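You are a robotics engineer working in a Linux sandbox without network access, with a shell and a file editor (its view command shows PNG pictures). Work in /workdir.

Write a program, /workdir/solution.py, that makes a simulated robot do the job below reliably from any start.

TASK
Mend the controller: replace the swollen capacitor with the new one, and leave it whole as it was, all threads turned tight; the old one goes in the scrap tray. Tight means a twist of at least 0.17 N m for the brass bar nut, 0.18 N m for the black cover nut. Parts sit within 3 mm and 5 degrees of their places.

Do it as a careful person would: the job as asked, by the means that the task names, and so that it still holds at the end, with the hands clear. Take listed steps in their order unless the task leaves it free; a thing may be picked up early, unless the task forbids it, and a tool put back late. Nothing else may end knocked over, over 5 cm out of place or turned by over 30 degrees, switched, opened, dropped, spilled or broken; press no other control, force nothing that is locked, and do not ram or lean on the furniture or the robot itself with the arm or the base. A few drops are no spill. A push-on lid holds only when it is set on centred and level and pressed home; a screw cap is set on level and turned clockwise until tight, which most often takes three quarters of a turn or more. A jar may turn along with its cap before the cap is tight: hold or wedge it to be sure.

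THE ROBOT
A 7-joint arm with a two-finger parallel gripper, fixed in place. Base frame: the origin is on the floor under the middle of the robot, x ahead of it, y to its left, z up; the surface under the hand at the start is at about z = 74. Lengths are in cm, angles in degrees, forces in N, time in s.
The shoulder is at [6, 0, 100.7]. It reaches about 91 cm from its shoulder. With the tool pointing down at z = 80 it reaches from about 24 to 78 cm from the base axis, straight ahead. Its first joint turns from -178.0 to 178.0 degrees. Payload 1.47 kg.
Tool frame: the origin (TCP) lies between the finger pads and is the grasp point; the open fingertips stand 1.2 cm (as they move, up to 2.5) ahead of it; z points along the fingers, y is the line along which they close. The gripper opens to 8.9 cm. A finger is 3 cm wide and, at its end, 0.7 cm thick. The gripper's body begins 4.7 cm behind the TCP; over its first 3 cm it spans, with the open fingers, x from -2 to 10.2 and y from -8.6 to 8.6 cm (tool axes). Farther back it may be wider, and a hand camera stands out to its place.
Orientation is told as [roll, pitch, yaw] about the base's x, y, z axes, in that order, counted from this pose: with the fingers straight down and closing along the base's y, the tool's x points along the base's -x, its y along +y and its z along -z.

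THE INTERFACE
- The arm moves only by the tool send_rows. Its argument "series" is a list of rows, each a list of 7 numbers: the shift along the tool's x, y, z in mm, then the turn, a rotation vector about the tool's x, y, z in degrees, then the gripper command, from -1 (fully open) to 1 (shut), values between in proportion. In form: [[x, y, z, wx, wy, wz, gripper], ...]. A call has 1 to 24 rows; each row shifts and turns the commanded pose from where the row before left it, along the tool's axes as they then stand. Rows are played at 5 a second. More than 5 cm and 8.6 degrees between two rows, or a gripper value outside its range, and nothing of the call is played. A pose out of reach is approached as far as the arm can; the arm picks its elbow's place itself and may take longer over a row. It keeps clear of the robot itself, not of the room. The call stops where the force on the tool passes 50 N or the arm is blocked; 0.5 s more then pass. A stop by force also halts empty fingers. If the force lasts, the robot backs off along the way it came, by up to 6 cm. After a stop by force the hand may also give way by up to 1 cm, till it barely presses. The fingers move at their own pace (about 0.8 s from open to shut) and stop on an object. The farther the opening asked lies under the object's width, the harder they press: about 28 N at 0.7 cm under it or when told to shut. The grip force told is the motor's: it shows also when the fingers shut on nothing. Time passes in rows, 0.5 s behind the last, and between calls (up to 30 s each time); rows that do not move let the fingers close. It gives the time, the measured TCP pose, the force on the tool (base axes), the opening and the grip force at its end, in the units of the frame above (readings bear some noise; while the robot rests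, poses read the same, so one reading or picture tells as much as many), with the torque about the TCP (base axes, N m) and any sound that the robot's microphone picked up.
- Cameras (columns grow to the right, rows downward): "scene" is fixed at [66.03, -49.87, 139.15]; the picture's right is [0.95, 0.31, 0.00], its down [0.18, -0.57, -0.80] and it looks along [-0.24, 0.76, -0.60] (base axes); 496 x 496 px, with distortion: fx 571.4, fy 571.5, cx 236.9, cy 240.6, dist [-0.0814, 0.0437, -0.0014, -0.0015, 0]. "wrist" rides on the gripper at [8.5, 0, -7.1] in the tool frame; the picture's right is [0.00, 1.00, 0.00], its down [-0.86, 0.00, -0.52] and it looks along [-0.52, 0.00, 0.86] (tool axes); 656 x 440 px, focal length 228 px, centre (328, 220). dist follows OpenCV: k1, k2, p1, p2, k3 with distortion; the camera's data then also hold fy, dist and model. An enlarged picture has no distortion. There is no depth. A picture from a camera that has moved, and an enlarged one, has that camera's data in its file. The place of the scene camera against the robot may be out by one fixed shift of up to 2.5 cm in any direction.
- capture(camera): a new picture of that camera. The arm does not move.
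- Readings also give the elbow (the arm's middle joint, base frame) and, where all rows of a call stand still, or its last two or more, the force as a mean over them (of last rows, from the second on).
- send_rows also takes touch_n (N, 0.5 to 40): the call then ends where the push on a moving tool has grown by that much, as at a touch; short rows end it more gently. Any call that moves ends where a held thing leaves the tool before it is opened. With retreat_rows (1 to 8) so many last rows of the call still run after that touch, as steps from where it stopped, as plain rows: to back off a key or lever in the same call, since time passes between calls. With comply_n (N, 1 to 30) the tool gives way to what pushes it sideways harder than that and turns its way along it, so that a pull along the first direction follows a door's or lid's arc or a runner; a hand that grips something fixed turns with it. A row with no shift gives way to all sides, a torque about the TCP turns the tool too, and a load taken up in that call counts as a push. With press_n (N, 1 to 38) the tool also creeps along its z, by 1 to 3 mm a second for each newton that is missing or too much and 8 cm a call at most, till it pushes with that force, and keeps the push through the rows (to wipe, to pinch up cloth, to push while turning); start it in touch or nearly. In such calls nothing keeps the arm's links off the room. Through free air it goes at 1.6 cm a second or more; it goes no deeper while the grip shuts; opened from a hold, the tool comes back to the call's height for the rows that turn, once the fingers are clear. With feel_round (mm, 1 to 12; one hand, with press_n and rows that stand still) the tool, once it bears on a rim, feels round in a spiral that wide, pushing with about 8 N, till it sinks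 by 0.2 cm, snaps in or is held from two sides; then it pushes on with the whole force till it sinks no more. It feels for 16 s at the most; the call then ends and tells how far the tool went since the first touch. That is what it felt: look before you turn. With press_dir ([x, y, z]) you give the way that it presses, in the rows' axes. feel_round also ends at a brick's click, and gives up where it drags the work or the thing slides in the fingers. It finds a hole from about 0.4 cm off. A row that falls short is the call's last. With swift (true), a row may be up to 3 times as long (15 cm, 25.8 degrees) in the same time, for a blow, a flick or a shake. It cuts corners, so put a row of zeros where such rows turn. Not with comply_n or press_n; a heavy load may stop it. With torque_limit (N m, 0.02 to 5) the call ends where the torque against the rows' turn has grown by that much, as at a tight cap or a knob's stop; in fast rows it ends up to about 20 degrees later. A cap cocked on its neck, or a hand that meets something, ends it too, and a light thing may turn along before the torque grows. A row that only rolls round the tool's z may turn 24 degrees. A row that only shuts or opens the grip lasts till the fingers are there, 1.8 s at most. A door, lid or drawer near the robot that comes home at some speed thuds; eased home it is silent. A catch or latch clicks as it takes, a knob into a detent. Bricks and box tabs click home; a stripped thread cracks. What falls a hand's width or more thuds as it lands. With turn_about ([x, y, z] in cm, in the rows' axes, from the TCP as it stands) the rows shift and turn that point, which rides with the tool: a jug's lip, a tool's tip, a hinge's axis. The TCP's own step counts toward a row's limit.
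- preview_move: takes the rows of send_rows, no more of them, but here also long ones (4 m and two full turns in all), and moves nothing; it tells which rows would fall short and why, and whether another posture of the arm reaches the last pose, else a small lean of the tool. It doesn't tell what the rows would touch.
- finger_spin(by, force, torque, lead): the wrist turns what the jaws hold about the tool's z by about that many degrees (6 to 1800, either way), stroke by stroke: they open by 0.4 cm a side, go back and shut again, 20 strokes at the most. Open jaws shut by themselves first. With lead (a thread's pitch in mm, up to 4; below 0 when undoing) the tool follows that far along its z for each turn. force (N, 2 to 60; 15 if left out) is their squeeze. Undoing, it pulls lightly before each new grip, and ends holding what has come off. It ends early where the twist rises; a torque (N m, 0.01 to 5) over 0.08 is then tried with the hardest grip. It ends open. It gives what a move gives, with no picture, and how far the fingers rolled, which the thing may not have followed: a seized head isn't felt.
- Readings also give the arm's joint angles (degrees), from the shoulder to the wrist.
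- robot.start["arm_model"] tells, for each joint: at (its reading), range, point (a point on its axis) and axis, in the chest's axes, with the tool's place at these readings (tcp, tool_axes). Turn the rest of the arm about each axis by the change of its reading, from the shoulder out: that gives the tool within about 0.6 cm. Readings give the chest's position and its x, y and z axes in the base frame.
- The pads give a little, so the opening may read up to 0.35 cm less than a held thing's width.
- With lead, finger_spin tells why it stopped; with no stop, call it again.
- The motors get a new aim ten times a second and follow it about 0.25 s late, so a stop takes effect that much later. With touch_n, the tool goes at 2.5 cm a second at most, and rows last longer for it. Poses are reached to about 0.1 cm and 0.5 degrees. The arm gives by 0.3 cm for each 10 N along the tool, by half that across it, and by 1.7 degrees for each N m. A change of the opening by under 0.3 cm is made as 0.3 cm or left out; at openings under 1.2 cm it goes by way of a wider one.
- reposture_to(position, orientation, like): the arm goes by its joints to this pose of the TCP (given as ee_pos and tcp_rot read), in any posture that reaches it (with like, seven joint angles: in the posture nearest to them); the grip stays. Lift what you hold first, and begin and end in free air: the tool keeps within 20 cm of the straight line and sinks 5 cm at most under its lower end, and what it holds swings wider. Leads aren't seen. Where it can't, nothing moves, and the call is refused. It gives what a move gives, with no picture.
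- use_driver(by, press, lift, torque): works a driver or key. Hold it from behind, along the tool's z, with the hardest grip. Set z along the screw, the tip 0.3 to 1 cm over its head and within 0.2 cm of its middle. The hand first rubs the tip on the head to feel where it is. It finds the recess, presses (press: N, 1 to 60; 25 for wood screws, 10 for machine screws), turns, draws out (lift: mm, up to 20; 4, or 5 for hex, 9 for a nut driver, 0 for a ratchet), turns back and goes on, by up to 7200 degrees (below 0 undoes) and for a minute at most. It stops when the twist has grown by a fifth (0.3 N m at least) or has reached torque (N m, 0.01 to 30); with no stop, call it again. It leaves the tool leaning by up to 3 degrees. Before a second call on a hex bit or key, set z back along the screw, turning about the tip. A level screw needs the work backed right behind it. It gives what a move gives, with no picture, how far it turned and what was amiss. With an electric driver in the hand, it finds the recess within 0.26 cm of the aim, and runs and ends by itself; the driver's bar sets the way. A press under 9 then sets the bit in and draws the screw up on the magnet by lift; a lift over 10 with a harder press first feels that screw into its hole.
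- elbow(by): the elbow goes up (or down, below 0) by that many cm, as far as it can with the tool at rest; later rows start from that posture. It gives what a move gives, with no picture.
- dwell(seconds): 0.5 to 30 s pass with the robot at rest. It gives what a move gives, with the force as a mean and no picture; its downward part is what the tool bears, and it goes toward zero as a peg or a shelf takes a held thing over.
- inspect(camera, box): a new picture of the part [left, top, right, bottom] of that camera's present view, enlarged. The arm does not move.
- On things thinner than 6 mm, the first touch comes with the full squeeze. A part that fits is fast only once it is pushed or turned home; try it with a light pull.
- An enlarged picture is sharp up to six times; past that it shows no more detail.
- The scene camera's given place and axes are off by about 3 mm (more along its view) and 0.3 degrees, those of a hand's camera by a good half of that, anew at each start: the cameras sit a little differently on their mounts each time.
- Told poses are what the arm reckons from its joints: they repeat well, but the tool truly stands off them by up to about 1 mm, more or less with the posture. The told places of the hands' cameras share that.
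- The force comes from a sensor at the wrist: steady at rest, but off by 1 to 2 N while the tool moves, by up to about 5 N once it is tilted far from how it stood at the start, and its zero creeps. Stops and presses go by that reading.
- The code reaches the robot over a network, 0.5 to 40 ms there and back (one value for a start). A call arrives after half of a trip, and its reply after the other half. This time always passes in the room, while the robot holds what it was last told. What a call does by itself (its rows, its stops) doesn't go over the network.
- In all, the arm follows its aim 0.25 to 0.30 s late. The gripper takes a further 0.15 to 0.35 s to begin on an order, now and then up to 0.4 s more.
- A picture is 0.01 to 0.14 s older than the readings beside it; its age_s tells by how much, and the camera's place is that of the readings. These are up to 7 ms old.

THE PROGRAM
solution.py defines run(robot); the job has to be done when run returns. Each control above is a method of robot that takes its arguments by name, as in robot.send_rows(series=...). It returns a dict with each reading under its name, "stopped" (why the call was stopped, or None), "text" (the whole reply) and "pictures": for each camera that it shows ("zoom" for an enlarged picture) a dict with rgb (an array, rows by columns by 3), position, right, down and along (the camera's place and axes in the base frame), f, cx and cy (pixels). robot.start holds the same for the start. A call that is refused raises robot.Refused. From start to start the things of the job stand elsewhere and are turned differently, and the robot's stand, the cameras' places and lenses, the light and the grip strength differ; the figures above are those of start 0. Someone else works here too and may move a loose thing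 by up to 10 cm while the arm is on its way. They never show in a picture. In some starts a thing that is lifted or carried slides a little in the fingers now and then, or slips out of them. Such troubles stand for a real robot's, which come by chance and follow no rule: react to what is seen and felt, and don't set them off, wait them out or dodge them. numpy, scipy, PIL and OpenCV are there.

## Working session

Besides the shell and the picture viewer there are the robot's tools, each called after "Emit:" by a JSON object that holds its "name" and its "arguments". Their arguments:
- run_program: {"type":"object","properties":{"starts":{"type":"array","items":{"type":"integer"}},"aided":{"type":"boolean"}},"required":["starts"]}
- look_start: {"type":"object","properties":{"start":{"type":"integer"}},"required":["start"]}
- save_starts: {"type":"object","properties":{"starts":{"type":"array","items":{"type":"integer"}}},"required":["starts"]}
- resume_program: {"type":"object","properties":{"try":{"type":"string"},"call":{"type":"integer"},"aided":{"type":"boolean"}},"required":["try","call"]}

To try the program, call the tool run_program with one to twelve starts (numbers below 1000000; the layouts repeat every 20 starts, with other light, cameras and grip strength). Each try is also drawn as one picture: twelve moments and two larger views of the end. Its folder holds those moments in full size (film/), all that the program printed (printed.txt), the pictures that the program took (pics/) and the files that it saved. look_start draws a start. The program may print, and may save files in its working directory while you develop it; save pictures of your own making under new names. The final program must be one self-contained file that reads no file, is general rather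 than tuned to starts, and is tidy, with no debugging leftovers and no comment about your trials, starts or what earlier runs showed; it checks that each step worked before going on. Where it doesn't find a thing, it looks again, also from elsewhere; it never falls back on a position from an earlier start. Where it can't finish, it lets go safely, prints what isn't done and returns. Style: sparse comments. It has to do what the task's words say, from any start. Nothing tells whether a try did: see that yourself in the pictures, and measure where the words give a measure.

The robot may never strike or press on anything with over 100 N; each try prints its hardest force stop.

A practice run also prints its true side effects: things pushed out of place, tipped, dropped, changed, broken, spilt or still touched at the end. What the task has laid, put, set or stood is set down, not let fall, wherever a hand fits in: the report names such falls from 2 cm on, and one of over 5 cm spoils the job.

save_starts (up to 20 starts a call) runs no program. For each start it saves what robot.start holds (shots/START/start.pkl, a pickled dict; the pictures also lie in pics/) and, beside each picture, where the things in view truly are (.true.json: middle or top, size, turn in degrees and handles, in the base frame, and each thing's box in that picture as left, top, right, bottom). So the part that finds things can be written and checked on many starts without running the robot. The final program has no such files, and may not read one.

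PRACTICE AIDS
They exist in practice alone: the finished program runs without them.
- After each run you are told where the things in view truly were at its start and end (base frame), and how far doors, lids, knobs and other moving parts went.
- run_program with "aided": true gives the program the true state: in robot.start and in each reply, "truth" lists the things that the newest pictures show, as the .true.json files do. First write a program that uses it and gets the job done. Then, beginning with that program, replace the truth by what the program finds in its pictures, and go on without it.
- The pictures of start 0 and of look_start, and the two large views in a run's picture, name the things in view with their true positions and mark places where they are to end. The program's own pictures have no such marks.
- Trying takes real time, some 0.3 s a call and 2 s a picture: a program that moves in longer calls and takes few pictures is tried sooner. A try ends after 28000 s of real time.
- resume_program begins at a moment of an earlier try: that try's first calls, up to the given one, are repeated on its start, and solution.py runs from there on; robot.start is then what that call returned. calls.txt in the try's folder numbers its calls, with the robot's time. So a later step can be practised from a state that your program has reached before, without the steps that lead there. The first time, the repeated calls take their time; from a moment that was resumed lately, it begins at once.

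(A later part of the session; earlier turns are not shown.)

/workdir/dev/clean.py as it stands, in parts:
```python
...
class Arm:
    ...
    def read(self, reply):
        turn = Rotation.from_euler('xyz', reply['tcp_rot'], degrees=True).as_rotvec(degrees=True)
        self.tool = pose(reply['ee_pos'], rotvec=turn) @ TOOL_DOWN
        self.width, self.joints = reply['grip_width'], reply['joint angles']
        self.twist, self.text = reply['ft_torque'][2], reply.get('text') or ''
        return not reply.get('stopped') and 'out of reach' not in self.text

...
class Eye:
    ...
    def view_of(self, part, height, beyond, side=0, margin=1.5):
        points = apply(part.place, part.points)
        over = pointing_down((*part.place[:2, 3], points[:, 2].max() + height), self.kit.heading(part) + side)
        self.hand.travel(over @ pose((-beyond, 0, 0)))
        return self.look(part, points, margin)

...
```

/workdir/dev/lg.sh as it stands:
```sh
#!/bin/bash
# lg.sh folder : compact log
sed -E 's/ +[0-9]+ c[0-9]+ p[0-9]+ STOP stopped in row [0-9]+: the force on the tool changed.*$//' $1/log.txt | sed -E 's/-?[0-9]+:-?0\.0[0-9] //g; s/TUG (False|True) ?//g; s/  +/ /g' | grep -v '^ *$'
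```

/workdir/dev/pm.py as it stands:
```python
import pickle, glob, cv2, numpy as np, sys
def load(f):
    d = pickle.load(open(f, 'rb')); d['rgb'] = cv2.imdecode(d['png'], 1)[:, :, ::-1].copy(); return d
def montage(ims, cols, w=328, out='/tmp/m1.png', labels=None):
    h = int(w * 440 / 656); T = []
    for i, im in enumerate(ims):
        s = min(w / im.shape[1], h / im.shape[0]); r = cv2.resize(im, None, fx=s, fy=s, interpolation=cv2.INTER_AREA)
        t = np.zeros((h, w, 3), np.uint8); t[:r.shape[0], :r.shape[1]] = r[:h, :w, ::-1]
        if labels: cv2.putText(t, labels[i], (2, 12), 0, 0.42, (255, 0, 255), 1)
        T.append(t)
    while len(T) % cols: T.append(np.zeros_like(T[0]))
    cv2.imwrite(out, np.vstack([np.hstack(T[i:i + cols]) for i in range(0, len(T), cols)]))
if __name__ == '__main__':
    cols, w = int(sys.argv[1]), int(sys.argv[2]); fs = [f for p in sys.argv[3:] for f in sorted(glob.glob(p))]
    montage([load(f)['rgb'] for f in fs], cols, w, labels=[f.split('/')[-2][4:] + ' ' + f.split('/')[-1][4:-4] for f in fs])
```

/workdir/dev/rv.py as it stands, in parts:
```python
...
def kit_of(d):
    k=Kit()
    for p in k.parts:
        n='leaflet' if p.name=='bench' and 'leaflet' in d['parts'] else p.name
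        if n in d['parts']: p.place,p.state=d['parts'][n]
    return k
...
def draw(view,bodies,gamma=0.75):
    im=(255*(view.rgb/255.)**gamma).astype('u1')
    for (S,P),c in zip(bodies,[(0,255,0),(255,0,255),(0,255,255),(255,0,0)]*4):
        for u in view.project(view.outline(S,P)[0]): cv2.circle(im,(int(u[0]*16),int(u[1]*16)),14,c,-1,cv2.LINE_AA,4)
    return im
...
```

Emit:
{"name": "run_program", "arguments": {"starts": [211,213,214,215,216,218,219,208,205,200,201,209], "aided": true}}

```text
start 211: the program ran to its end; ended at 1208 s after 795 calls; force stops 0; side effects: none; picture: runs/030_start211/film.png
truly, at the start (base frame, cm): new capacitor middle [73.5, 1.6, 77.5], turned 39.0 degrees; controller cover middle [55.5, 16.7, 81.1], turned -51.0 degrees; black cover nut middle [59.0, 12.4, 85.5], turned -51.0 degrees; scrap tray top [62.8, -8.9, 75.3], turned -51.0 degrees; blue kit board middle [52.5, 15.6, 76.0], turned -51.0 degrees; controller chassis middle [55.5, 16.7, 80.1], turned -51.0 degrees
truly, at the end (base frame, cm): controller cover middle [55.4, 16.9, 81.1], turned -51.0 degrees; black cover nut middle [58.9, 12.6, 85.5], turned -47.0 degrees; swollen capacitor middle [63.6, -9.2, 77.6], turned 39.0 degrees; scrap tray top [62.8, -8.9, 75.3], turned -51.0 degrees; controller chassis middle [55.4, 16.9, 80.1], turned -51.0 degrees; scrap tray middle [62.8, -8.9, 76.6], turned -51.0 degrees; blue kit board middle [52.5, 15.7, 76.0], turned -51.0 degrees; controller leaflet middle [77.1, 34.0, 87.3], turned -49.0 degrees
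The controller is mended.
time 1208.5 calls 795 cpu 108

start 213: the program ran to its end; ended at 1181 s after 795 calls; force stops 0; side effects: none; picture: runs/030_start213/film.png
truly, at the start (base frame, cm): new capacitor middle [64.8, 31.2, 77.5], turned 51.0 degrees; controller cover middle [43.9, 42.1, 81.1], turned -39.0 degrees; black cover nut middle [48.2, 38.7, 85.5], turned -39.0 degrees; scrap tray top [56.5, 18.6, 75.3], turned -39.0 degrees; controller chassis middle [43.9, 42.1, 80.1], turned -39.0 degrees; blue kit board middle [41.3, 40.4, 76.0], turned -39.0 degrees
truly, at the end (base frame, cm): controller cover middle [43.9, 42.2, 81.1], turned -39.0 degrees; black cover nut middle [48.2, 38.7, 85.5], turned -66.0 degrees; swollen capacitor middle [57.8, 17.7, 77.6], turned 51.0 degrees; scrap tray top [56.5, 18.6, 75.3], turned -39.0 degrees; controller chassis middle [43.9, 42.1, 80.1], turned -39.0 degrees; scrap tray middle [56.5, 18.6, 76.6], turned -39.0 degrees; blue kit board middle [41.3, 40.4, 76.0], turned -39.0 degrees; controller leaflet middle [64.6, 62.9, 87.3], turned -36.0 degrees
The controller is mended.
time 1181.5 calls 795 cpu 110

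start 214: the program ran to its end; ended at 1188 s after 795 calls; force stops 0; side effects: none; picture: runs/030_start214/film.png
truly, at the start (base frame, cm): new capacitor middle [70.9, 21.2, 77.5], turned 41.0 degrees; controller cover middle [52.3, 35.6, 81.1], turned -49.0 degrees; black cover nut middle [55.9, 31.4, 85.5], turned -49.0 degrees; scrap tray top [60.6, 10.2, 75.3], turned -49.0 degrees
truly, at the end (base frame, cm): controller cover middle [52.3, 35.7, 81.1], turned -49.0 degrees; black cover nut middle [56.0, 31.5, 85.5], turned -87.0 degrees; swollen capacitor middle [61.0, 9.6, 77.5], turned 42.0 degrees; scrap tray top [60.6, 10.3, 75.3], turned -49.0 degrees; controller chassis middle [52.3, 35.6, 80.1], turned -49.0 degrees; scrap tray middle [60.6, 10.3, 76.6], turned -49.0 degrees; blue kit board middle [49.4, 34.3, 76.0], turned -49.0 degrees; controller leaflet middle [68.3, 52.6, 87.3], turned -48.0 degrees
The controller is mended.
time 1188.1 calls 795 cpu 109

start 215: the program ran to its end; ended at 1218 s after 802 calls; force stops 0; side effects: none; picture: runs/030_start215/film.png
truly, at the start (base frame, cm): new capacitor middle [68.3, 22.8, 77.5], turned 44.0 degrees; controller cover middle [49.0, 36.4, 81.1], turned -46.0 degrees; black cover nut middle [52.8, 32.4, 85.5], turned -46.0 degrees; scrap tray top [58.4, 11.4, 75.3], turned -46.0 degrees; scrap tray middle [58.4, 11.4, 76.6], turned -46.0 degrees
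truly, at the end (base frame, cm): controller cover middle [49.0, 36.5, 81.1], turned -46.0 degrees; black cover nut middle [52.8, 32.4, 85.5], turned -55.0 degrees; swollen capacitor middle [59.0, 10.9, 77.5], turned 44.0 degrees; scrap tray top [58.4, 11.4, 75.3], turned -46.0 degrees; controller chassis middle [49.0, 36.4, 80.1], turned -46.0 degrees; scrap tray middle [58.4, 11.4, 76.6], turned -46.0 degrees; blue kit board middle [46.2, 35.0, 76.0], turned -46.0 degrees; controller leaflet middle [64.7, 57.8, 87.3], turned -43.0 degrees
The controller is mended.
time 1217.8 calls 802 cpu 107

start 216: the program ran to its end; ended at 1219 s after 789 calls; force stops 0; side effects: none; picture: runs/030_start216/film.png
truly, at the start (base frame, cm): new capacitor middle [63.4, 15.8, 77.5], turned 42.0 degrees; controller cover middle [44.7, 30.1, 81.1], turned -48.0 degrees; black cover nut middle [48.3, 26.0, 85.5], turned -48.0 degrees; scrap tray top [53.1, 4.8, 75.3], turned -48.0 degrees; controller chassis middle [44.7, 30.1, 80.1], turned -48.0 degrees; blue kit board middle [41.8, 28.9, 76.0], turned -48.0 degrees; scrap tray middle [53.1, 4.8, 76.6], turned -48.0 degrees
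truly, at the end (base frame, cm): controller cover middle [44.5, 30.2, 81.1], turned -49.0 degrees; black cover nut middle [48.2, 26.1, 85.5], turned -57.0 degrees; swollen capacitor middle [53.4, 4.5, 77.6], turned 42.0 degrees; scrap tray top [53.1, 4.9, 75.3], turned -48.0 degrees; controller chassis middle [44.5, 30.2, 80.1], turned -49.0 degrees; scrap tray middle [53.1, 4.9, 76.6], turned -48.0 degrees; blue kit board middle [41.7, 28.9, 76.0], turned -48.0 degrees; controller leaflet middle [64.9, 45.4, 87.3], turned -48.0 degrees
The controller is mended.
time 1218.6 calls 789 cpu 108

start 218: the program ran to its end; ended at 1630 s after 993 calls; force stops 0; side effects: none; picture: runs/030_start218/film.png
truly, at the start (base frame, cm): new capacitor middle [72.9, 3.3, 77.5], turned 40.0 degrees; controller cover middle [54.6, 18.1, 81.1], turned -50.0 degrees; black cover nut middle [58.1, 13.9, 85.5], turned -50.0 degrees; scrap tray top [62.4, -7.4, 75.3], turned -50.0 degrees; scrap tray middle [62.4, -7.4, 76.6], turned -50.0 degrees; blue kit board middle [51.6, 16.9, 76.0], turned -50.0 degrees; controller chassis middle [54.6, 18.1, 80.1], turned -50.0 degrees
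truly, at the end (base frame, cm): controller cover middle [54.5, 18.1, 81.1], turned -50.0 degrees; black cover nut middle [58.1, 13.9, 85.5], turned -70.0 degrees; swollen capacitor middle [62.7, -8.2, 77.6], turned 40.0 degrees; scrap tray top [62.4, -7.4, 75.3], turned -50.0 degrees; controller chassis middle [54.5, 18.1, 80.1], turned -50.0 degrees; scrap tray middle [62.4, -7.4, 76.6], turned -50.0 degrees; blue kit board middle [51.7, 16.9, 76.0], turned -50.0 degrees; controller leaflet middle [74.5, 32.2, 87.3], turned -46.0 degrees
While taking off the clamp bar: the clamp bar slipped out.
The controller is mended.
time 1630.1 calls 993 cpu 229

start 219: the program ran to its end; ended at 1332 s after 841 calls; force stops 0; side effects: none; picture: runs/030_start219/film.png
truly, at the start (base frame, cm): new capacitor middle [62.5, 25.3, 77.5], turned 50.0 degrees; controller cover middle [41.9, 36.6, 81.1], turned -40.0 degrees; black cover nut middle [46.1, 33.1, 85.5], turned -40.0 degrees; scrap tray top [53.9, 12.9, 75.3], turned -40.0 degrees; controller chassis middle [41.9, 36.6, 80.1], turned -40.0 degrees; scrap tray middle [53.9, 12.9, 76.6], turned -40.0 degrees; blue kit board middle [39.2, 35.0, 76.0], turned -40.0 degrees
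truly, at the end (base frame, cm): controller cover middle [41.9, 36.7, 81.1], turned -40.0 degrees; black cover nut middle [46.1, 33.1, 85.5], turned -67.0 degrees; swollen capacitor middle [54.3, 12.5, 77.6], turned 50.0 degrees; scrap tray top [53.9, 12.9, 75.3], turned -40.0 degrees; controller chassis middle [41.9, 36.7, 80.1], turned -40.0 degrees; scrap tray middle [53.9, 12.9, 76.6], turned -40.0 degrees; blue kit board middle [39.2, 35.0, 76.0], turned -40.0 degrees; controller leaflet middle [62.0, 56.5, 87.3], turned -46.0 degrees
The controller is mended.
time 1331.9 calls 841 cpu 144

start 208: the program ran to its end; ended at 1224 s after 807 calls; force stops 0; side effects: none; picture: runs/030_start208/film.png
truly, at the start (base frame, cm): new capacitor middle [58.7, 27.7, 77.5], turned 49.0 degrees; controller cover middle [38.2, 39.4, 81.1], turned -41.0 degrees; black cover nut middle [42.4, 35.8, 85.5], turned -41.0 degrees; scrap tray top [50.0, 15.5, 75.3], turned -41.0 degrees; scrap tray middle [50.0, 15.5, 76.6], turned -41.0 degrees
truly, at the end (base frame, cm): controller cover middle [38.3, 39.4, 81.1], turned -41.0 degrees; black cover nut middle [42.4, 35.8, 85.5], turned -75.0 degrees; swollen capacitor middle [50.5, 14.8, 77.5], turned 49.0 degrees; scrap tray top [50.0, 15.5, 75.3], turned -41.0 degrees; controller chassis middle [38.2, 39.4, 80.1], turned -41.0 degrees; scrap tray middle [50.0, 15.5, 76.6], turned -41.0 degrees; blue kit board middle [35.5, 37.8, 76.0], turned -41.0 degrees; controller leaflet middle [54.7, 62.0, 87.3], turned -31.0 degrees
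The controller is mended.
time 1223.8 calls 807 cpu 107

start 205: the program ran to its end; ended at 1218 s after 798 calls; force stops 0; side effects: none; picture: runs/030_start205/film.png
truly, at the start (base frame, cm): new capacitor middle [68.8, 30.4, 77.5], turned 49.0 degrees; controller cover middle [48.5, 42.2, 81.1], turned -41.0 degrees; black cover nut middle [52.6, 38.6, 85.5], turned -41.0 degrees; scrap tray top [60.0, 18.2, 75.3], turned -41.0 degrees; blue kit board middle [45.7, 40.6, 76.0], turned -41.0 degrees; controller chassis middle [48.5, 42.2, 80.1], turned -41.0 degrees; scrap tray middle [60.0, 18.2, 76.6], turned -41.0 degrees
truly, at the end (base frame, cm): controller cover middle [48.4, 42.2, 81.1], turned -41.0 degrees; black cover nut middle [52.5, 38.5, 85.5], turned -72.0 degrees; swollen capacitor middle [60.5, 17.9, 77.6], turned 49.0 degrees; scrap tray top [59.9, 18.1, 75.3], turned -41.0 degrees; controller chassis middle [48.4, 42.2, 80.1], turned -41.0 degrees; scrap tray middle [59.9, 18.1, 76.6], turned -41.0 degrees; blue kit board middle [45.7, 40.6, 76.0], turned -41.0 degrees; controller leaflet middle [69.8, 61.4, 87.3], turned -42.0 degrees
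The controller is mended.
time 1218.1 calls 798 cpu 110

start 200: the program ran to its end; ended at 1075 s after 540 calls; force stops 0; side effects: none; picture: runs/030_start200/film.png
truly, at the start (base frame, cm): new capacitor middle [68.2, 10.6, 77.5], turned 45.0 degrees; controller cover middle [48.7, 23.8, 81.1], turned -45.0 degrees; black cover nut middle [52.6, 19.9, 85.5], turned -45.0 degrees; scrap tray top [58.6, -0.9, 75.3], turned -45.0 degrees; short return bend middle [18.9, 71.4, 76.7], turned -45.0 degrees; short return bend middle [22.8, 75.2, 76.7], turned -45.0 degrees; short return bend middle [13.5, 76.7, 76.7], turned -45.0 degrees; tall crossover bend middle [24.0, 81.8, 77.6], turned -45.0 degrees; short return bend middle [17.4, 80.6, 76.7], turned -45.0 degrees; controller chassis middle [48.7, 23.8, 80.1], turned -45.0 degrees; blue kit board middle [45.8, 22.4, 76.0], turned -45.0 degrees
truly, at the end (base frame, cm): new capacitor middle [65.8, 13.0, 77.6], turned 45.0 degrees; red clamp bar middle [34.4, 18.2, 75.9], turned -135.0 degrees; controller cover middle [31.7, 43.7, 80.5], turned -45.0 degrees; brass bar nut middle [43.2, 11.4, 75.7], turned -45.0 degrees; black cover nut middle [58.5, 11.7, 75.9], turned 99.0 degrees; swollen capacitor middle [59.1, -1.4, 77.5], turned 45.0 degrees; scrap tray top [58.5, -0.9, 75.3], turned -45.0 degrees; scrap tray middle [58.5, -0.9, 76.6], turned -45.0 degrees; controller chassis middle [48.6, 23.8, 80.1], turned -45.0 degrees; controller leaflet middle [66.1, 43.1, 87.3], turned -50.0 degrees; blue kit board middle [45.8, 22.4, 76.0], turned -45.0 degrees
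While fitting the new capacitor: the fingers missed the new capacitor.
While fitting the new capacitor: the fingers missed the new capacitor.
While fitting the new capacitor: the fingers missed the new capacitor.
While fitting the new capacitor: the fingers missed the new capacitor.
While fitting the new capacitor: the fingers missed the new capacitor.
Not done: fitting the new capacitor, fitting the clamp bar, fitting the bar nut, fitting the cover, fitting the cover nut.
time 1075.5 calls 540 cpu 291

start 201: the program ran to its end; ended at 1401 s after 895 calls; force stops 0; side effects: none; picture: runs/030_start201/film.png
truly, at the start (base frame, cm): new capacitor middle [59.6, 29.4, 77.5], turned 51.0 degrees; controller cover middle [38.8, 40.4, 81.1], turned -39.0 degrees; black cover nut middle [43.1, 36.9, 85.5], turned -39.0 degrees; scrap tray top [51.3, 16.8, 75.3], turned -39.0 degrees; controller chassis middle [38.8, 40.4, 80.1], turned -39.0 degrees; blue kit board middle [36.1, 38.7, 76.0], turned -39.0 degrees; scrap tray middle [51.3, 16.8, 76.6], turned -39.0 degrees
truly, at the end (base frame, cm): controller cover middle [38.9, 40.4, 81.1], turned -39.0 degrees; black cover nut middle [43.1, 37.0, 85.5], turned 146.0 degrees; swollen capacitor middle [51.8, 16.3, 77.6], turned 51.0 degrees; scrap tray top [51.3, 16.8, 75.3], turned -39.0 degrees; controller chassis middle [38.8, 40.4, 80.1], turned -39.0 degrees; scrap tray middle [51.3, 16.8, 76.6], turned -39.0 degrees; blue kit board middle [36.1, 38.7, 76.0], turned -39.0 degrees; controller leaflet middle [55.4, 62.5, 87.3], turned -40.0 degrees
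While finding the things: the scrap tray was not found.
While fitting the new capacitor: the new capacitor slipped out.
The controller is mended.
time 1401.4 calls 895 cpu 162

start 209: the program ran to its end; ended at 1199 s after 792 calls; force stops 0; side effects: none; picture: runs/030_start209/film.png
truly, at the start (base frame, cm): new capacitor middle [57.8, 29.1, 77.5], turned 51.0 degrees; controller cover middle [37.0, 40.1, 81.1], turned -39.0 degrees; black cover nut middle [41.3, 36.7, 85.5], turned -39.0 degrees; scrap tray top [49.5, 16.6, 75.3], turned -39.0 degrees; blue kit board middle [34.4, 38.4, 76.0], turned -39.0 degrees
truly, at the end (base frame, cm): controller cover middle [36.8, 40.0, 81.1], turned -39.0 degrees; black cover nut middle [41.1, 36.5, 85.5], turned -59.0 degrees; swollen capacitor middle [50.7, 15.7, 77.6], turned 51.0 degrees; scrap tray top [49.5, 16.5, 75.3], turned -39.0 degrees; controller chassis middle [36.8, 40.0, 80.1], turned -39.0 degrees; scrap tray middle [49.5, 16.5, 76.6], turned -39.0 degrees; blue kit board middle [34.3, 38.4, 76.0], turned -39.0 degrees; controller leaflet middle [46.4, 63.8, 87.3], turned -39.0 degrees
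The controller is mended.
time 1199.1 calls 792 cpu 111
```

```bash
cd /workdir; dev/lg.sh runs/030_start200 | grep -E "new cap|SHORT|untwist|TROUBLE|SOUND" | head -40 | cut -c1-220; echo; for s in 201 219; do echo == $s; dev/lg.sh runs/030_start$s | head -32 | cut -c1-200; done; grep -c -E "SHORT" runs/030*/log.txt; grep -E "untwist" runs/030*/log.txt | cut -c1-150
```

```text
 5 c3 p1 untwist [68.8, 5.0, 0.7, 85.8, -0.1, 89.2, -90.0] 
 38 c22 p7 untwist [16.8, 4.5, -0.3, 86.5, 0.0, 88.9, -90.0] 
 92 c50 p15 untwist [-5.9, 26.9, -0.6, 55.6, 0.3, 97.7, -90.1] 
 95 c53 p16 candidates new capacitor [[22.7, 4.8, 2.2], [10.3, -1.9, 2.2], [5.5, -5.3, 11.9]] [4s]
 116 c68 p20 examine new capacitor 0.83 at [23.15 4.65 2.54] yaw -89.7 tilt 0 | err [-0.06 0.03 -0.06] dyaw 0.3 ttilt 90 [43s]
 116 c68 p20 accept new capacitor True 0.83 att 0 at [23.15 4.65 2.54] yaw -89.7 tilt 0 | err [-0.06 0.03 -0.06] dyaw 0.3 ttilt 90 
 339 c165 p28 untwist [57.5, 7.3, 2.6, 83.0, -0.1, 89.7, -90.0] 
 664 c388 p47 accept new capacitor False 0.58 
 667 c391 p48 candidates new capacitor [[19.0, 4.3, 2.2], [13.2, 13.5, 7.3], [21.2, -7.8, 7.1]] [3s]
 686 c406 p52 examine new capacitor 0.84 at [19.78 4.54 2.6 ] yaw -89.7 tilt 6 | err [-0.05 0.01 -0.1 ] dyaw 0.3 ttilt 85 [34s]
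 686 c406 p52 accept new capacitor True 0.84 att 0 at [19.78 4.54 2.6 ] yaw -89.7 tilt 6 | err [-0.05 0.01 -0.1 ] dyaw 0.3 ttilt 85 
 728 c408 p52 untwist [9.6, 32.2, -1.1, 47.2, 0.4, 100.6, -90.5] 
 734 c412 p53 accept new capacitor True 0.83 att 0 at [19.66 4.53 2.55] yaw -89.6 tilt 0 | err [-0.17 -0. -0.15] dyaw 0.4 ttilt 85 
 748 c418 p53 TROUBLE the fingers missed the new capacitor < attempt fit put_aside carry pick take
 756 c423 p54 candidates new capacitor [[19.1, 4.3, 2.2], [22.6, 4.3, 2.2], [9.0, 16.8, 7.3]] [4s]
 776 c438 p58 examine new capacitor 0.84 at [19.79 4.53 2.6 ] yaw -89.8 tilt 5 | err [-0.04 0. -0.1 ] dyaw 0.2 ttilt 85 [36s]
 776 c438 p58 accept new capacitor True 0.84 att 0 at [19.79 4.53 2.6 ] yaw -89.8 tilt 5 | err [-0.04 0. -0.1 ] dyaw 0.2 ttilt 85 
 814 c442 p59 accept new capacitor True 0.82 att 0 at [19.65 4.51 2.55] yaw -89.3 tilt 0 | err [-0.18 -0.02 -0.15] dyaw 0.7 ttilt 85 
 829 c448 p59 TROUBLE the fingers missed the new capacitor < attempt fit put_aside carry pick take
 837 c453 p60 candidates new capacitor [[19.1, 4.5, 2.2], [22.8, 4.5, 2.2], [8.6, 4.5, 2.2]] [3s]
 856 c468 p64 examine new capacitor 0.83 at [19.79 4.55 2.59] yaw -89.6 tilt 5 | err [-0.04 0.02 -0.11] dyaw 0.4 ttilt 85 [36s]
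 856 c468 p64 accept new capacitor True 0.83 att 0 at [19.79 4.55 2.59] yaw -89.6 tilt 5 | err [-0.04 0.02 -0.11] dyaw 0.4 ttilt 85 
 894 c472 p65 accept new capacitor True 0.83 att 0 at [19.67 4.49 2.53] yaw -89.5 tilt 0 | err [-0.16 -0.03 -0.17] dyaw 0.5 ttilt 85 
 907 c478 p65 TROUBLE the fingers missed the new capacitor < attempt fit put_aside carry pick take
 915 c483 p66 candidates new capacitor [[19.1, 4.5, 2.2], [22.6, 4.3, 2.2], [9.0, 4.8, 2.2]] [3s]
 934 c498 p70 examine new capacitor 0.83 at [19.77 4.54 2.59] yaw -89.7 tilt 6 | err [-0.06 0.01 -0.11] dyaw 0.3 ttilt 85 [32s]
 934 c498 p70 accept new capacitor True 0.83 att 0 at [19.77 4.54 2.59] yaw -89.7 tilt 6 | err [-0.06 0.01 -0.11] dyaw 0.3 ttilt 85 
 972 c502 p71 accept new capacitor True 0.83 att 0 at [19.64 4.53 2.54] yaw -89.5 tilt 0 | err [-0.19 -0. -0.16] dyaw 0.5 ttilt 85 
 985 c508 p71 TROUBLE the fingers missed the new capacitor < attempt fit put_aside carry pick take
 993 c513 p72 candidates new capacitor [[19.1, 4.3, 2.2], [22.6, 4.3, 2.2], [8.6, 4.5, 2.2]] [3s]
 1012 c528 p76 examine new capacitor 0.84 at [19.79 4.53 2.58] yaw -89.7 tilt 6 | err [-0.04 -0. -0.12] dyaw 0.3 ttilt 85 [38s]
 1012 c528 p76 accept new capacitor True 0.84 att 0 at [19.79 4.53 2.58] yaw -89.7 tilt 6 | err [-0.04 -0. -0.12] dyaw 0.3 ttilt 85 
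 1050 c532 p77 accept new capacitor True 0.83 att 0 at [19.65 4.52 2.53] yaw -89.5 tilt 0 | err [-0.18 -0.01 -0.17] dyaw 0.6 ttilt 85 
 1064 c538 p77 TROUBLE the fingers missed the new capacitor < attempt fit put_aside carry pick take
 1064 c538 p77 attempt =========== fitting the new capacitor False [204s]

== 201
 3 c3 p1 untwist [44.9, -10.6, 1.1, 103.2, 0.1, 87.3, -90.1] 
 3 c4 p2 candidates cover [[40.2, 40.0, 74.9], [75.8, 59.4, 74.9], [0.6, 29.6, 74.9]] 
 7 c8 p3 candidates cover [[73.8, 59.1, 74.9], [38.9, 40.0, 74.9], [25.9, 6.9, 74.9]] 
 26 c20 p7 examine cover 0.59 at [57.93 54.73 69.36] yaw -138.1 tilt 105 | err [ 19.13 14.33 -11.74] dyaw -9.1 ttilt 0 [7s]
 26 c20 p7 accept cover True 0.59 att 0 at [ 5.35 0.77 -5.54] yaw 0.0 tilt 105 | err [-23.81 2.11 -11.74] dyaw -9.1 ttilt 0 
 42 c25 p8 calibrate [-0.07 0.25 0.45] 0.57 
 55 c35 p11 candidates scrap tray [] 
 59 c38 p12 candidates scrap tray [] 
 64 c41 p13 candidates scrap tray [] 
 70 c44 p14 candidates scrap tray [] 
 70 c44 p14 accept scrap tray False 0.00 
 70 c44 p14 TROUBLE the scrap tray was not found < <module> run run attempt survey seek
 74 c46 p14 untwist [46.9, 32.7, 1.7, 46.4, -1.2, 100.9, -89.4] 
 74 c47 p15 candidates cover [[40.2, 40.0, 74.9], [75.8, 59.4, 74.9], [84.7, -44.2, 74.9]] 
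 79 c50 p16 candidates cover [[38.9, 40.0, 74.9], [73.3, 59.1, 74.9], [59.7, 51.4, 74.9]] 
 96 c62 p20 examine cover 0.84 at [38.82 40.3 81.14] yaw -38.9 tilt 0 | err [ 0.02 -0.1 0.04] dyaw 0.1 ttilt 0 [7s]
 96 c62 p20 accept cover True 0.84 att 0 at [-0. 0.02 6.24] yaw 0.0 tilt 0 | err [ 0.08 -0.06 0.04] dyaw 0.1 ttilt 0 
 110 c66 p21 calibrate [-0.05 0.28 0.57] 0.57 
 121 c76 p24 candidates scrap tray [[24.7, -10.5, -0.1], [21.6, -9.8, -0.1], [18.3, -11.6, -0.1]] 
 137 c88 p28 examine scrap tray 0.90 at [ 24.61 -10.59 1.48] yaw -180.0 tilt 0 | err [ 0.14 -0.15 -0.22] dyaw 0.1 ttilt 0 [10s]
 137 c88 p28 accept scrap tray True 0.90 att 0 at [ 24.61 -10.59 1.48] yaw -180.0 tilt 0 | err [ 0.14 -0.15 -0.22] dyaw 0.1 ttilt 0 
 158 c90 p28 untwist [12.2, 12.0, 1.0, 76.9, -0.3, 91.2, -89.9] 
 161 c93 p29 candidates new capacitor [[22.8, 4.6, 2.2], [25.4, 4.7, 2.2], [29.5, -18.5, 1.3]] [5s]
 183 c108 p33 examine new capacitor 0.82 at [23.13 4.55 2.54] yaw -90.1 tilt 2 | err [ 0.11 -0.04 -0.06] dyaw -0.1 ttilt 90 [40s]
 183 c108 p33 accept new capacitor True 0.82 att 0 at [23.13 4.55 2.54] yaw -90.1 tilt 2 | err [ 0.11 -0.04 -0.06] dyaw -0.1 ttilt 90 
 183 c108 p33 attempt =========== finding the things True [81s]
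 219 c111 p34 accept cover True 0.87 att 0 at [ 0. -0. 6.2] yaw 0.0 tilt 0 | err [ 0.08 0.01 -0. ] dyaw -0.0 ttilt 0 
 223 c115 p35 accept cover nut True 0.86 att 0 at [ 5.47 0. 10.6 ] yaw 3.0 tilt 0 | err [-0. 0.02 -0. ] dyaw 2.9 ttilt 0 
 239 c121 p35 take cover nut w 3.2 [ 5.47 0. 12.5 ] yaw 150 tilt 0 off [-0.04 -0.01 -0.08] 
 348 c176 p36 check_hold cover nut 0.65 hold [0.03 0.01 2.02] at [15.53 -1.48 4.43] yaw 0.1 tilt 1 | err [ 0.04 -0.06 -0.17] dyaw -9.9 ttilt 1 
 355 c180 p36 lower True [ 0.03 -0.03 -0.17] F [-0.2, -0.1, 0.2] [15.47 -1.5 2.85] yaw 168 tilt 1 
 356 c182 p37 check_hold cover nut 0.65 hold [0.02 0.02 1.97] at [15.51 -1.52 0.88] yaw -0.2 tilt 0 | err [-0.04 -0.01 -0.12] dyaw -9.2 ttilt 0 
== 219
 4 c3 p1 untwist [31.7, -12.4, 0.4, 105.0, 0.0, 87.4, -89.9] 
 4 c4 p2 candidates cover [[39.9, 40.7, 74.9], [7.0, 90.1, 74.9], [1.4, 95.1, 74.9]] 
 9 c8 p3 candidates cover [[42.0, 36.5, 74.9], [41.4, 61.1, 74.9], [66.6, 49.6, 74.9]] 
 24 c20 p7 examine cover 0.79 at [41.85 36.61 81.14] yaw -40.1 tilt 1 | err [-0.05 0.01 0.04] dyaw -0.1 ttilt 0 [6s]
 24 c20 p7 accept cover True 0.79 att 0 at [-0.06 0.02 6.24] yaw 0.0 tilt 1 | err [-0.04 -0.02 0.04] dyaw -0.1 ttilt 0 
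 38 c24 p8 calibrate [-0.13 0.05 0.2 ] 0.58 
 49 c34 p11 candidates scrap tray [[24.6, -10.6, -0.1], [22.2, -9.4, -0.1], [18.1, -11.2, -0.1]] 
 63 c46 p15 examine scrap tray 0.89 at [ 24.52 -10.31 1.81] yaw -180.0 tilt 0 | err [0.09 0.02 0.11] dyaw -0.1 ttilt 0 [10s]
 63 c46 p15 accept scrap tray True 0.89 att 0 at [ 24.52 -10.31 1.81] yaw -180.0 tilt 0 | err [0.09 0.02 0.11] dyaw -0.1 ttilt 0 
 84 c48 p15 untwist [7.3, 15.5, 0.9, 72.5, -0.2, 92.4, -89.9] 
 87 c51 p16 candidates new capacitor [[22.8, 4.8, 2.2], [28.9, -18.4, 1.3], [24.8, -18.4, 1.3]] [4s]
 108 c66 p20 examine new capacitor 0.86 at [23.06 4.65 2.58] yaw -89.9 tilt 3 | err [ 0.05 -0.04 -0.02] dyaw -0.0 ttilt 90 [43s]
 108 c66 p20 accept new capacitor True 0.86 att 0 at [23.06 4.65 2.58] yaw -89.9 tilt 3 | err [ 0.05 -0.04 -0.02] dyaw -0.0 ttilt 90 
 108 c66 p20 attempt =========== finding the things True [67s]
 144 c69 p21 accept cover True 0.88 att 0 at [ 0. -0. 6.2] yaw 0.0 tilt 0 | err [ 0.02 0.01 -0. ] dyaw -0.1 ttilt 0 
 148 c73 p22 accept cover nut True 0.96 att 0 at [ 5.43 0. 10.6 ] yaw 3.1 tilt 0 | err [-0.01 -0.01 -0. ] dyaw 3.0 ttilt 0 
 162 c79 p22 take cover nut w 3.2 [ 5.43 0. 12.5 ] yaw 150 tilt 0 off [-0.09 0.02 -0.06] 
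 258 c126 p23 check_hold cover nut 0.72 hold [-0.01 -0.04 2.02] at [15.48 -1.44 4.46] yaw 29.6 tilt 0 | err [ 0.01 0.04 -0.14] dyaw -38.4 ttilt 0 
 266 c130 p23 lower True [ 0.01 -0.01 -0.15] F [-0.6, -0.1, 0.7] [15.51 -1.54 2.87] yaw -173 tilt 1 
 267 c132 p24 check_hold cover nut 0.68 hold [ 0. -0.03 1.99] at [15.55 -1.51 0.88] yaw 30.1 tilt 0 | err [-0.06 -0.01 -0.12] dyaw -37.9 ttilt 1 
 283 c139 p25 accept cover nut True 0.87 att 0 at [15.62 -1.53 1. ] yaw 133.4 tilt 0 | err [-0.05 0.04 -0. ] dyaw -24.7 ttilt 0 
 283 c139 p25 attempt =========== taking off the cover nut True [5s]
 289 c143 p26 accept cover True 0.87 att 0 at [ 0. -0. 6.2] yaw 0.0 tilt 0 | err [ 0. 0.02 -0. ] dyaw -0.1 ttilt 0 
 298 c148 p26 take cover w 1.41 [-0.7 0. 12.5] yaw 0 tilt 0 off [-0.03 -0.01 -0.06] 
 311 c153 p27 check_hold cover 0.80 hold [-0.63 0.02 12.05] at [-26.12 1.92 6.96] yaw -0.2 tilt 0 | err [ 0.05 0.06 -0.04] dyaw -0.3 ttilt 0 
 317 c157 p27 lower True [ 0.03 0.04 -0.06] F [0.1, 0.0, -1.5] [-26.64 2. 11.98] yaw 0 tilt 0 
 318 c159 p28 check_hold cover 0.80 hold [-0.67 0.01 12.03] at [-25.97 2.04 5.56] yaw -0.1 tilt 0 | err [ 0.05 0.04 -0.04] dyaw -0.2 ttilt 0 
 332 c163 p28 untwist [71.1, 24.4, 3.2, 59.2, -1.4, 96.5, -89.1] 
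 337 c167 p29 accept cover True 0.87 att 0 at [-26. 2.09 5.6 ] yaw -0.2 tilt 0 | err [ 0.09 0.02 -0. ] dyaw -0.3 ttilt 0 
 337 c167 p29 attempt =========== taking off the cover True [3s]
 341 c170 p30 accept chassis True 0.80 att 0 at [ 0. -0. 5.2] yaw 0.0 tilt 0 | err [-0. 0.03 -0. ] dyaw 0.0 ttilt 0 
 347 c174 p31 accept bar nut True 0.98 att 0 at [-2.23 -5.71 6.7 ] yaw 3.0 tilt 0 | err [ 0.05 0.01 -0.1 ] dyaw 3.0 ttilt 0 
runs/030_start200/log.txt:0
runs/030_start201/log.txt:0
runs/030_start205/log.txt:0
runs/030_start208/log.txt:0
runs/030_start209/log.txt:0
runs/030_start211/log.txt:0
runs/030_start213/log.txt:0
runs/030_start214/log.txt:0
runs/030_start215/log.txt:0
runs/030_start216/log.txt:0
runs/030_start218/log.txt:0
runs/030_start219/log.txt:0
runs/030_start200/log.txt:     5 c3 p1 untwist [68.8, 5.0, 0.7, 85.8, -0.1, 89.2, -90.0] 
runs/030_start200/log.txt:    38 c22 p7 untwist [16.8, 4.5, -0.3, 86.5, 0.0, 88.9, -90.0] 
runs/030_start200/log.txt:    92 c50 p15 untwist [-5.9, 26.9, -0.6, 55.6, 0.3, 97.7, -90.1] 
runs/030_start200/log.txt:   339 c165 p28 untwist [57.5, 7.3, 2.6, 83.0, -0.1, 89.7, -90.0] 
runs/030_start200/log.txt:   728 c408 p52 untwist [9.6, 32.2, -1.1, 47.2, 0.4, 100.6, -90.5] 
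runs/030_start201/log.txt:     3 c3 p1 untwist [44.9, -10.6, 1.1, 103.2, 0.1, 87.3, -90.1] 
runs/030_start201/log.txt:    74 c46 p14 untwist [46.9, 32.7, 1.7, 46.4, -1.2, 100.9, -89.4] 
runs/030_start201/log.txt:   158 c90 p28 untwist [12.2, 12.0, 1.0, 76.9, -0.3, 91.2, -89.9] 
runs/030_start201/log.txt:   386 c195 p39 untwist [48.5, 10.1, 2.6, 79.5, -0.5, 90.5, -89.9] 
runs/030_start201/log.txt:   928 c527 p76 untwist [45.2, 6.9, 2.7, 83.6, -0.2, 89.7, -89.8] 
runs/030_start205/log.txt:     6 c3 p1 untwist [54.1, -24.4, -1.1, 115.4, -0.5, 89.0, -89.3] 
runs/030_start205/log.txt:    39 c22 p7 untwist [33.7, 33.0, 2.0, 45.8, -1.2, 101.3, -89.7] 
runs/030_start205/log.txt:    91 c50 p15 untwist [13.5, 32.1, -2.6, 47.4, 1.3, 100.3, -90.4] 
runs/030_start205/log.txt:   555 c321 p35 untwist [44.3, 32.4, 1.7, 46.9, -0.9, 100.8, -89.4] 
runs/030_start208/log.txt:     3 c3 p1 untwist [20.9, -33.2, -0.2, 121.9, -0.2, 91.3, -89.4] 
runs/030_start208/log.txt:   140 c66 p20 untwist [23.9, 31.5, -0.7, 48.2, 0.4, 100.3, -90.1] 
runs/030_start208/log.txt:   295 c147 p26 untwist [47.6, 7.2, 3.3, 83.3, -0.5, 89.5, -89.6] 
runs/030_start208/log.txt:   752 c444 p56 untwist [48.4, 7.6, 3.1, 82.5, -0.4, 90.0, -89.8] 
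runs/030_start209/log.txt:     4 c3 p1 untwist [90.6, 0.4, 1.3, 91.3, 0.0, 88.3, -89.8] 
runs/030_start209/log.txt:    38 c22 p7 untwist [43.1, 8.4, -3.1, 81.7, 0.4, 89.8, -90.4] 
runs/030_start209/log.txt:   145 c68 p20 untwist [25.1, 33.7, -0.1, 44.8, 0.1, 101.8, -90.1] 
runs/030_start209/log.txt:   298 c149 p26 untwist [49.8, 6.7, 2.7, 83.8, -0.4, 89.5, -89.5] 
runs/030_start209/log.txt:   748 c439 p55 untwist [44.9, 3.4, 4.4, 87.9, -0.4, 88.7, -89.7] 
runs/030_start211/log.txt:     4 c3 p1 untwist [33.3, -28.9, -1.1, 118.9, -0.6, 90.2, -89.2] 
runs/030_start211/log.txt:    36 c22 p7 untwist [6.9, 13.5, -0.3, 74.8, -0.1, 91.6, -89.8] 
runs/030_start211/log.txt:    88 c50 p15 untwist [-14.8, 33.2, 2.3, 45.7, -1.1, 101.2, -89.6] 
runs/030_start211/log.txt:   339 c168 p28 untwist [47.0, 9.9, 1.9, 79.6, -0.2, 90.4, -89.7] 
runs/030_start213/log.txt:     2 c3 p1 untwist [47.9, -10.2, 1.1, 102.8, 0.1, 87.4, -90.0] 
runs/030_start213/log.txt:    82 c48 p15 untwist [13.6, 25.5, 0.1, 57.6, 0.0, 96.9, -89.8] 
runs/030_start213/log.txt:   326 c170 p29 untwist [71.1, 32.8, 2.4, 46.1, -1.4, 101.1, -89.6] 
runs/030_start213/log.txt:   952 c631 p61 untwist [47.0, 21.4, 2.2, 63.6, -1.0, 95.0, -89.6] 
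runs/030_start214/log.txt:     2 c3 p1 untwist [75.1, -10.2, 1.7, 102.8, 0.3, 87.4, -90.1] 
runs/030_start214/log.txt:    36 c22 p7 untwist [26.7, 31.1, 1.3, 48.9, -0.7, 100.0, -89.6] 
runs/030_start214/log.txt:    88 c50 p15 untwist [5.8, 32.4, -2.4, 46.7, 1.2, 101.0, -90.5] 
runs/030_start214/log.txt:   552 c326 p35 untwist [36.9, 26.8, 1.7, 55.6, -0.7, 97.8, -89.9] 
runs/030_start215/log.txt:     7 c3 p1 untwist [-17.3, -10.4, 1.9, 103.0, 0.6, 87.4, -90.3] 
runs/030_start215/log.txt:    25 c16 p5 untwist [49.2, 23.9, 2.1, 60.0, -0.6, 96.0, -89.6] 
runs/030_start215/log.txt:    46 c24 p7 untwist [27.9, 24.3, 1.9, 59.4, -0.8, 96.4, -89.7] 
runs/030_start215/log.txt:    97 c52 p15 untwist [4.8, 26.1, 1.8, 56.7, -0.8, 97.2, -89.8] 
runs/030_start215/log.txt:   562 c328 p35 untwist [39.2, 20.3, 2.1, 65.3, -0.7, 94.3, -89.8] 
runs/030_start215/log.txt:   997 c644 p64 untwist [64.1, 33.1, 1.6, 45.5, -0.9, 101.5, -89.8] 
runs/030_start216/log.txt:     3 c3 p1 untwist [36.4, -15.2, 2.0, 107.4, 0.5, 87.9, -90.3] 
runs/030_start216/log.txt:    85 c48 p15 untwist [1.5, 9.0, -3.3, 80.8, 0.4, 90.1, -90.3] 
runs/030_start216/log.txt:   331 c162 p28 untwist [64.9, 19.5, 2.1, 66.6, -0.6, 93.9, -89.7] 
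runs/030_start216/log.txt:   994 c633 p64 untwist [64.1, 19.3, 2.5, 66.7, -0.7, 93.8, -89.6] 
runs/030_start218/log.txt:     8 c3 p1 untwist [-13.4, -14.1, -1.2, 106.5, -0.1, 87.6, -90.0] 
runs/030_start218/log.txt:   149 c68 p20 untwist [1.1, 31.9, -3.2, 47.6, 1.8, 100.7, -91.0] 
runs/030_start218/log.txt:   303 c149 p26 untwist [19.5, 10.0, 0.8, 79.2, 0.0, 90.9, -89.8] 
runs/030_start218/log.txt:   779 c435 p59 untwist [13.4, -16.7, -0.5, 109.1, -0.3, 87.4, -89.8] 
runs/030_start218/log.txt:  1023 c546 p83 untwist [15.1, -17.3, -0.5, 109.4, 0.0, 87.9, -90.1] 
runs/030_start219/log.txt:     4 c3 p1 untwist [31.7, -12.4, 0.4, 105.0, 0.0, 87.4, -89.9] 
runs/030_start219/log.txt:    84 c48 p15 untwist [7.3, 15.5, 0.9, 72.5, -0.2, 92.4, -89.9] 
runs/030_start219/log.txt:   332 c163 p28 untwist [71.1, 24.4, 3.2, 59.2, -1.4, 96.5, -89.1] 
```

```bash
cd /workdir && export OMP_NUM_THREADS=1; awk '$1>=412 && $1<=419' runs/030_start200/joints.txt; dev/lg.sh runs/030_start201 | grep -E "new cap|TROUBLE|SOUND" | tail -n +5 | cut -c1-200;  dev/lg.sh runs/030_start218 | grep -E "examine|TROUBLE|SOUND|take clamp" | cut -c1-200; dev/lg.sh runs/030_start219 | grep -E "examine|TROUBLE|SOUND|False" | cut -c1-200; python dev/rv.py 30 200:17,47,49,50,51,52,53 201:3
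```

```text
413 send_rows [64.39, 14.38, 86.77] [-0.4, -15.2, -44.6] [17.4, 26.4, 0.5, 100.7, -18.9, 47.6, -105.4] 8.88 [1.1, 0.6, -0.1] [-0.07, 0.15, -0.06]
414 send_rows [64.41, 14.33, 86.8] [-0.4, -15.2, -44.5] [17.3, 26.4, 0.5, 100.7, -18.9, 47.7, -105.5] 5.56 [1.1, 0.5, 0.0] [-0.06, 0.16, -0.07]
415 send_rows [64.39, 14.41, 84.95] [0.0, -14.8, -44.6] [17.1, 27.9, 0.5, 101.6, -19.1, 45.0, -104.9] 5.56 [1.2, 0.4, 0.0] [-0.03, 0.18, -0.06]
416 send_rows [64.45, 14.37, 79.51] [0.0, -14.9, -44.6] [17.2, 33.4, -0.2, 102.8, -21.1, 38.6, -102.3] 5.59 [1.5, 0.5, 0.4] [-0.03, 0.18, -0.05]
417 send_rows [64.44, 14.37, 79.5] [0.0, -14.9, -44.6] [17.2, 33.4, -0.2, 102.8, -21.1, 38.6, -102.3] 5.56 [1.8, 0.6, 0.1] [0.17, -0.02, 0.07]
418 send_rows [64.44, 14.36, 79.5] [0.0, -14.9, -44.6] [17.2, 33.4, -0.2, 102.8, -21.1, 38.6, -102.3] 5.64 [1.2, 0.6, 0.2] [-0.05, 0.18, -0.06]
419 send_rows [64.37, 14.44, 87.54] [0.0, -14.8, -44.7] [16.2, 25.7, 1.8, 100.4, -18.7, 48.4, -105.7] 5.64 [1.2, 0.7, -0.2] [-0.08, 0.17, -0.07]
 739 c438 p60 accept new capacitor True 0.90 att 0 at [23.15 4.53 2.54] yaw -90.0 tilt 0 | err [ 0.07 -0.01 -0.06] dyaw 0.1 ttilt 90 
 750 c443 p60 take new capacitor w 4.48 [22. 4.53 3.74] yaw -0 tilt 0 off [ 0.02 -0.04 -0.15] 
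 754 c445 p60 TROUBLE the new capacitor slipped out < carry set_down travel glide feel go play
 758 c449 p61 candidates new capacitor [[22.6, 4.6, 2.2], [7.4, 4.9, 2.8], [5.8, -4.7, 2.8]] 
 778 c464 p65 examine new capacitor 0.85 at [23.15 4.54 2.57] yaw -90.3 tilt 179 | err [ 0.14 -0.07 -0.03] dyaw -0.2 ttilt 90 [35s]
 778 c464 p65 accept new capacitor True 0.85 att 0 at [23.15 4.54 2.57] yaw -90.3 tilt 179 | err [ 0.14 -0.07 -0.03] dyaw -0.2 ttilt 90 
 816 c468 p66 accept new capacitor True 0.90 att 0 at [23.08 4.56 2.56] yaw -90.3 tilt 0 | err [ 0.07 -0.05 -0.04] dyaw -0.2 ttilt 90 
 828 c475 p68 accept new capacitor True 0.89 att 0 at [23.06 4.55 2.56] yaw -90.3 tilt 0 | err [ 0.06 -0.06 -0.04] dyaw -0.2 ttilt 90 
 838 c480 p68 take new capacitor w 4.45 [21.91 4.56 3.76] yaw -0 tilt 0 off [ 0.03 0.01 -0.07] 
 851 c485 p69 check_hold new capacitor 0.65 hold [-0.58 -0. 1.24] at [-3.48 -1.47 7.79] yaw -90.1 tilt 0 | err [ 0.05 0.06 -0.11] dyaw 0.0 ttilt 90 
 860 c491 p70 check_hold new capacitor 0.66 hold [-0.54 0.03 1.22] at [-3.47 -1.47 3.2 ] yaw -89.6 tilt 0 | err [-0.01 -0. -0. ] dyaw -0.5 ttilt 90 
 868 c497 p71 accept new capacitor True 0.91 att 0 at [-3.45 -1.4 3.2 ] yaw -90.0 tilt 0 | err [ 0. 0.07 -0. ] dyaw 0.1 ttilt 90 
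 868 c497 p71 attempt =========== fitting the new capacitor True [43s]
 27 c20 p7 examine cover 0.70 at [54.58 17.94 81.15] yaw -49.9 tilt 0 | err [-0.02 -0.16 0.05] dyaw 0.1 ttilt 0 [7s]
 68 c46 p15 examine scrap tray 0.90 at [ 24.53 -10.56 1.58] yaw -179.9 tilt 1 | err [ 0.13 -0.16 -0.12] dyaw 0.2 ttilt 0 [10s]
 106 c66 p20 examine new capacitor 0.83 at [23.06 4.58 2.5 ] yaw -89.8 tilt 0 | err [ 0.06 0.06 -0.1 ] dyaw 0.4 ttilt 90 [42s]
 563 c328 p36 take clamp bar w 1.19 [-2.24 -1.44 8.7 ] yaw -90 tilt 0 off [ 0.03 0.01 -0.11] 
 567 c331 p36 TROUBLE the clamp bar slipped out < attempt put_aside carry set_down travel go play
 589 c348 p41 examine clamp bar 0.92 at [-5.21 -5.65 2.29] yaw -27.9 tilt 147 | err [ 0.02 0.05 -0.21] dyaw -7.6 ttilt 147 [15s]
 624 c357 p42 take clamp bar w 2.21 [-5.27 -7.39 4.97] yaw -111 tilt 12 off [ 0.02 -0.01 -0.1 ] 
 670 c387 p49 examine clamp bar 0.97 at [ -5.9 -14. 0.84] yaw 89.9 tilt 179 | err [ 0.07 -0.01 -0.16] dyaw 0.2 ttilt 180 [14s]
 714 c407 p55 examine clamp bar 0.96 at [-11.54 -11.62 0.84] yaw -88.6 tilt 179 | err [ 0.02 -0.01 -0.16] dyaw -0.3 ttilt 180 [15s]
 739 c412 p55 take clamp bar w 2.15 [-11.54 -11.62 3.04] yaw -179 tilt 0 off [0.05 0.01 0.07] 
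 792 c445 p62 examine clamp bar 0.96 at [ -6. -14.01 0.84] yaw -89.9 tilt 179 | err [ 0.03 0.07 -0.16] dyaw 0.4 ttilt 180 [13s]
 850 c472 p68 examine clamp bar 0.86 at [ -5.95 -12.04 0.78] yaw -90.0 tilt 108 | err [ 0.1 0.04 -0.12] dyaw 0.3 ttilt 107 [14s]
 908 c499 p74 examine clamp bar 0.91 at [-5.96 -9.75 0.95] yaw 89.9 tilt 0 | err [ 0.07 -0.01 -0.05] dyaw 0.2 ttilt 0 [15s]
 946 c509 p75 take clamp bar w 1.19 [-6.01 -9.72 3.7 ] yaw 180 tilt 0 off [ 0.04 -0.07 -0.08] 
 985 c539 p82 examine clamp bar 0.94 at [ -5.98 -13.9 0.97] yaw 90.3 tilt 0 | err [ 0.06 0.03 -0.03] dyaw -0.4 ttilt 0 [16s]
 1148 c620 p96 take clamp bar w 1.19 [ -6. -13.9 3.12] yaw -180 tilt 0 off [ 0.04 -0.02 0.03] 
 24 c20 p7 examine cover 0.79 at [41.85 36.61 81.14] yaw -40.1 tilt 1 | err [-0.05 0.01 0.04] dyaw -0.1 ttilt 0 [6s]
 63 c46 p15 examine scrap tray 0.89 at [ 24.52 -10.31 1.81] yaw -180.0 tilt 0 | err [0.09 0.02 0.11] dyaw -0.1 ttilt 0 [10s]
 108 c66 p20 examine new capacitor 0.86 at [23.06 4.65 2.58] yaw -89.9 tilt 3 | err [ 0.05 -0.04 -0.02] dyaw -0.0 ttilt 90 [43s]
 705 c412 p52 accept clamp bar False 0.07 
 725 c428 p57 examine clamp bar 0.95 at [-14.58 -12.35 1.02] yaw 89.5 tilt 0 | err [0.01 0. 0.02] dyaw -0.5 ttilt 0 [16s]
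 803 c468 p65 examine clamp bar 0.95 at [ -5.98 -13.98 1.01] yaw 90.3 tilt 0 | err [0.03 0.06 0.01] dyaw -0.7 ttilt 0 [15s]
```

View /tmp/m1.png

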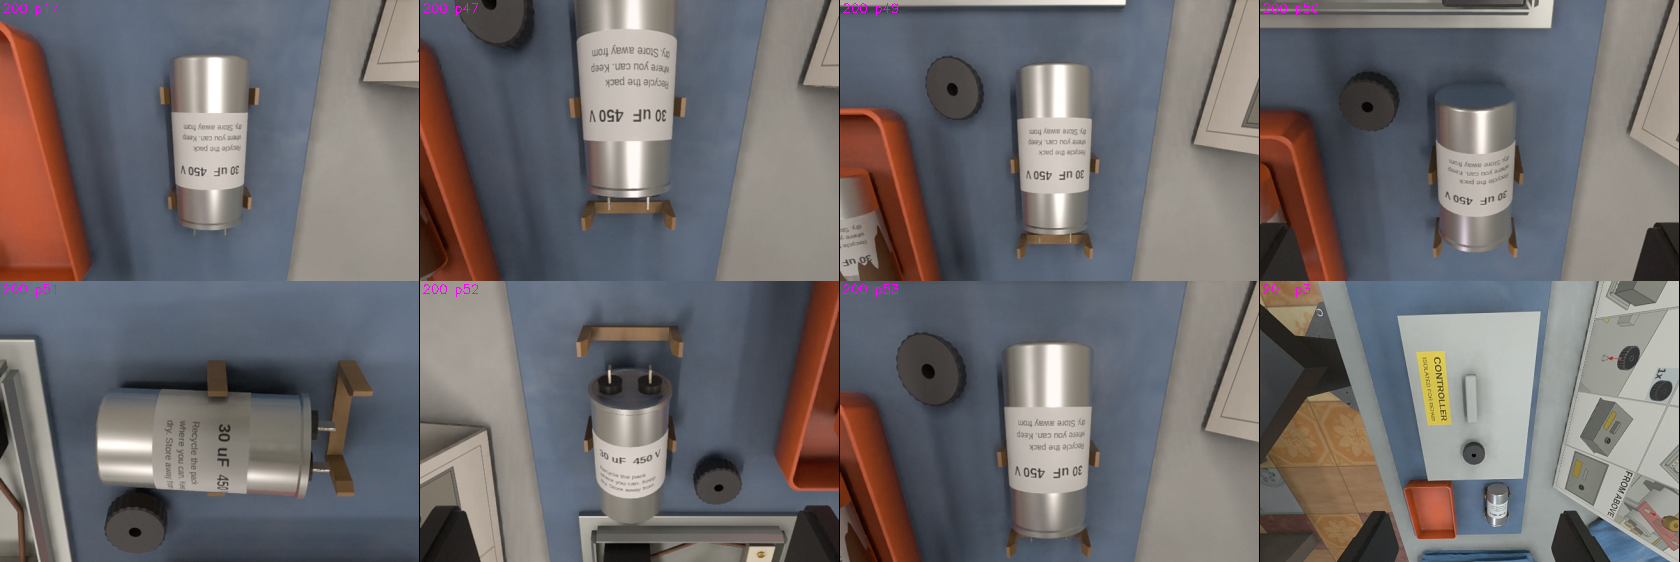

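```bash
cd /workdir && export OMP_NUM_THREADS=1; cat > /tmp/t12.py <<'E'
exec(open('/workdir/dev/gb.py').read())
ims=[]
for n in 49,51,52,53:
    d=pic(30,200,n); k=kit_of(d); v=view_of(d,k,k.cradle); v.screens=()
    ims.append(draw(v,[(k.cradle.solids,k.cradle.place)]))
montage(ims,2,800)
E
python /tmp/t12.py
```

```text
(no output)
```

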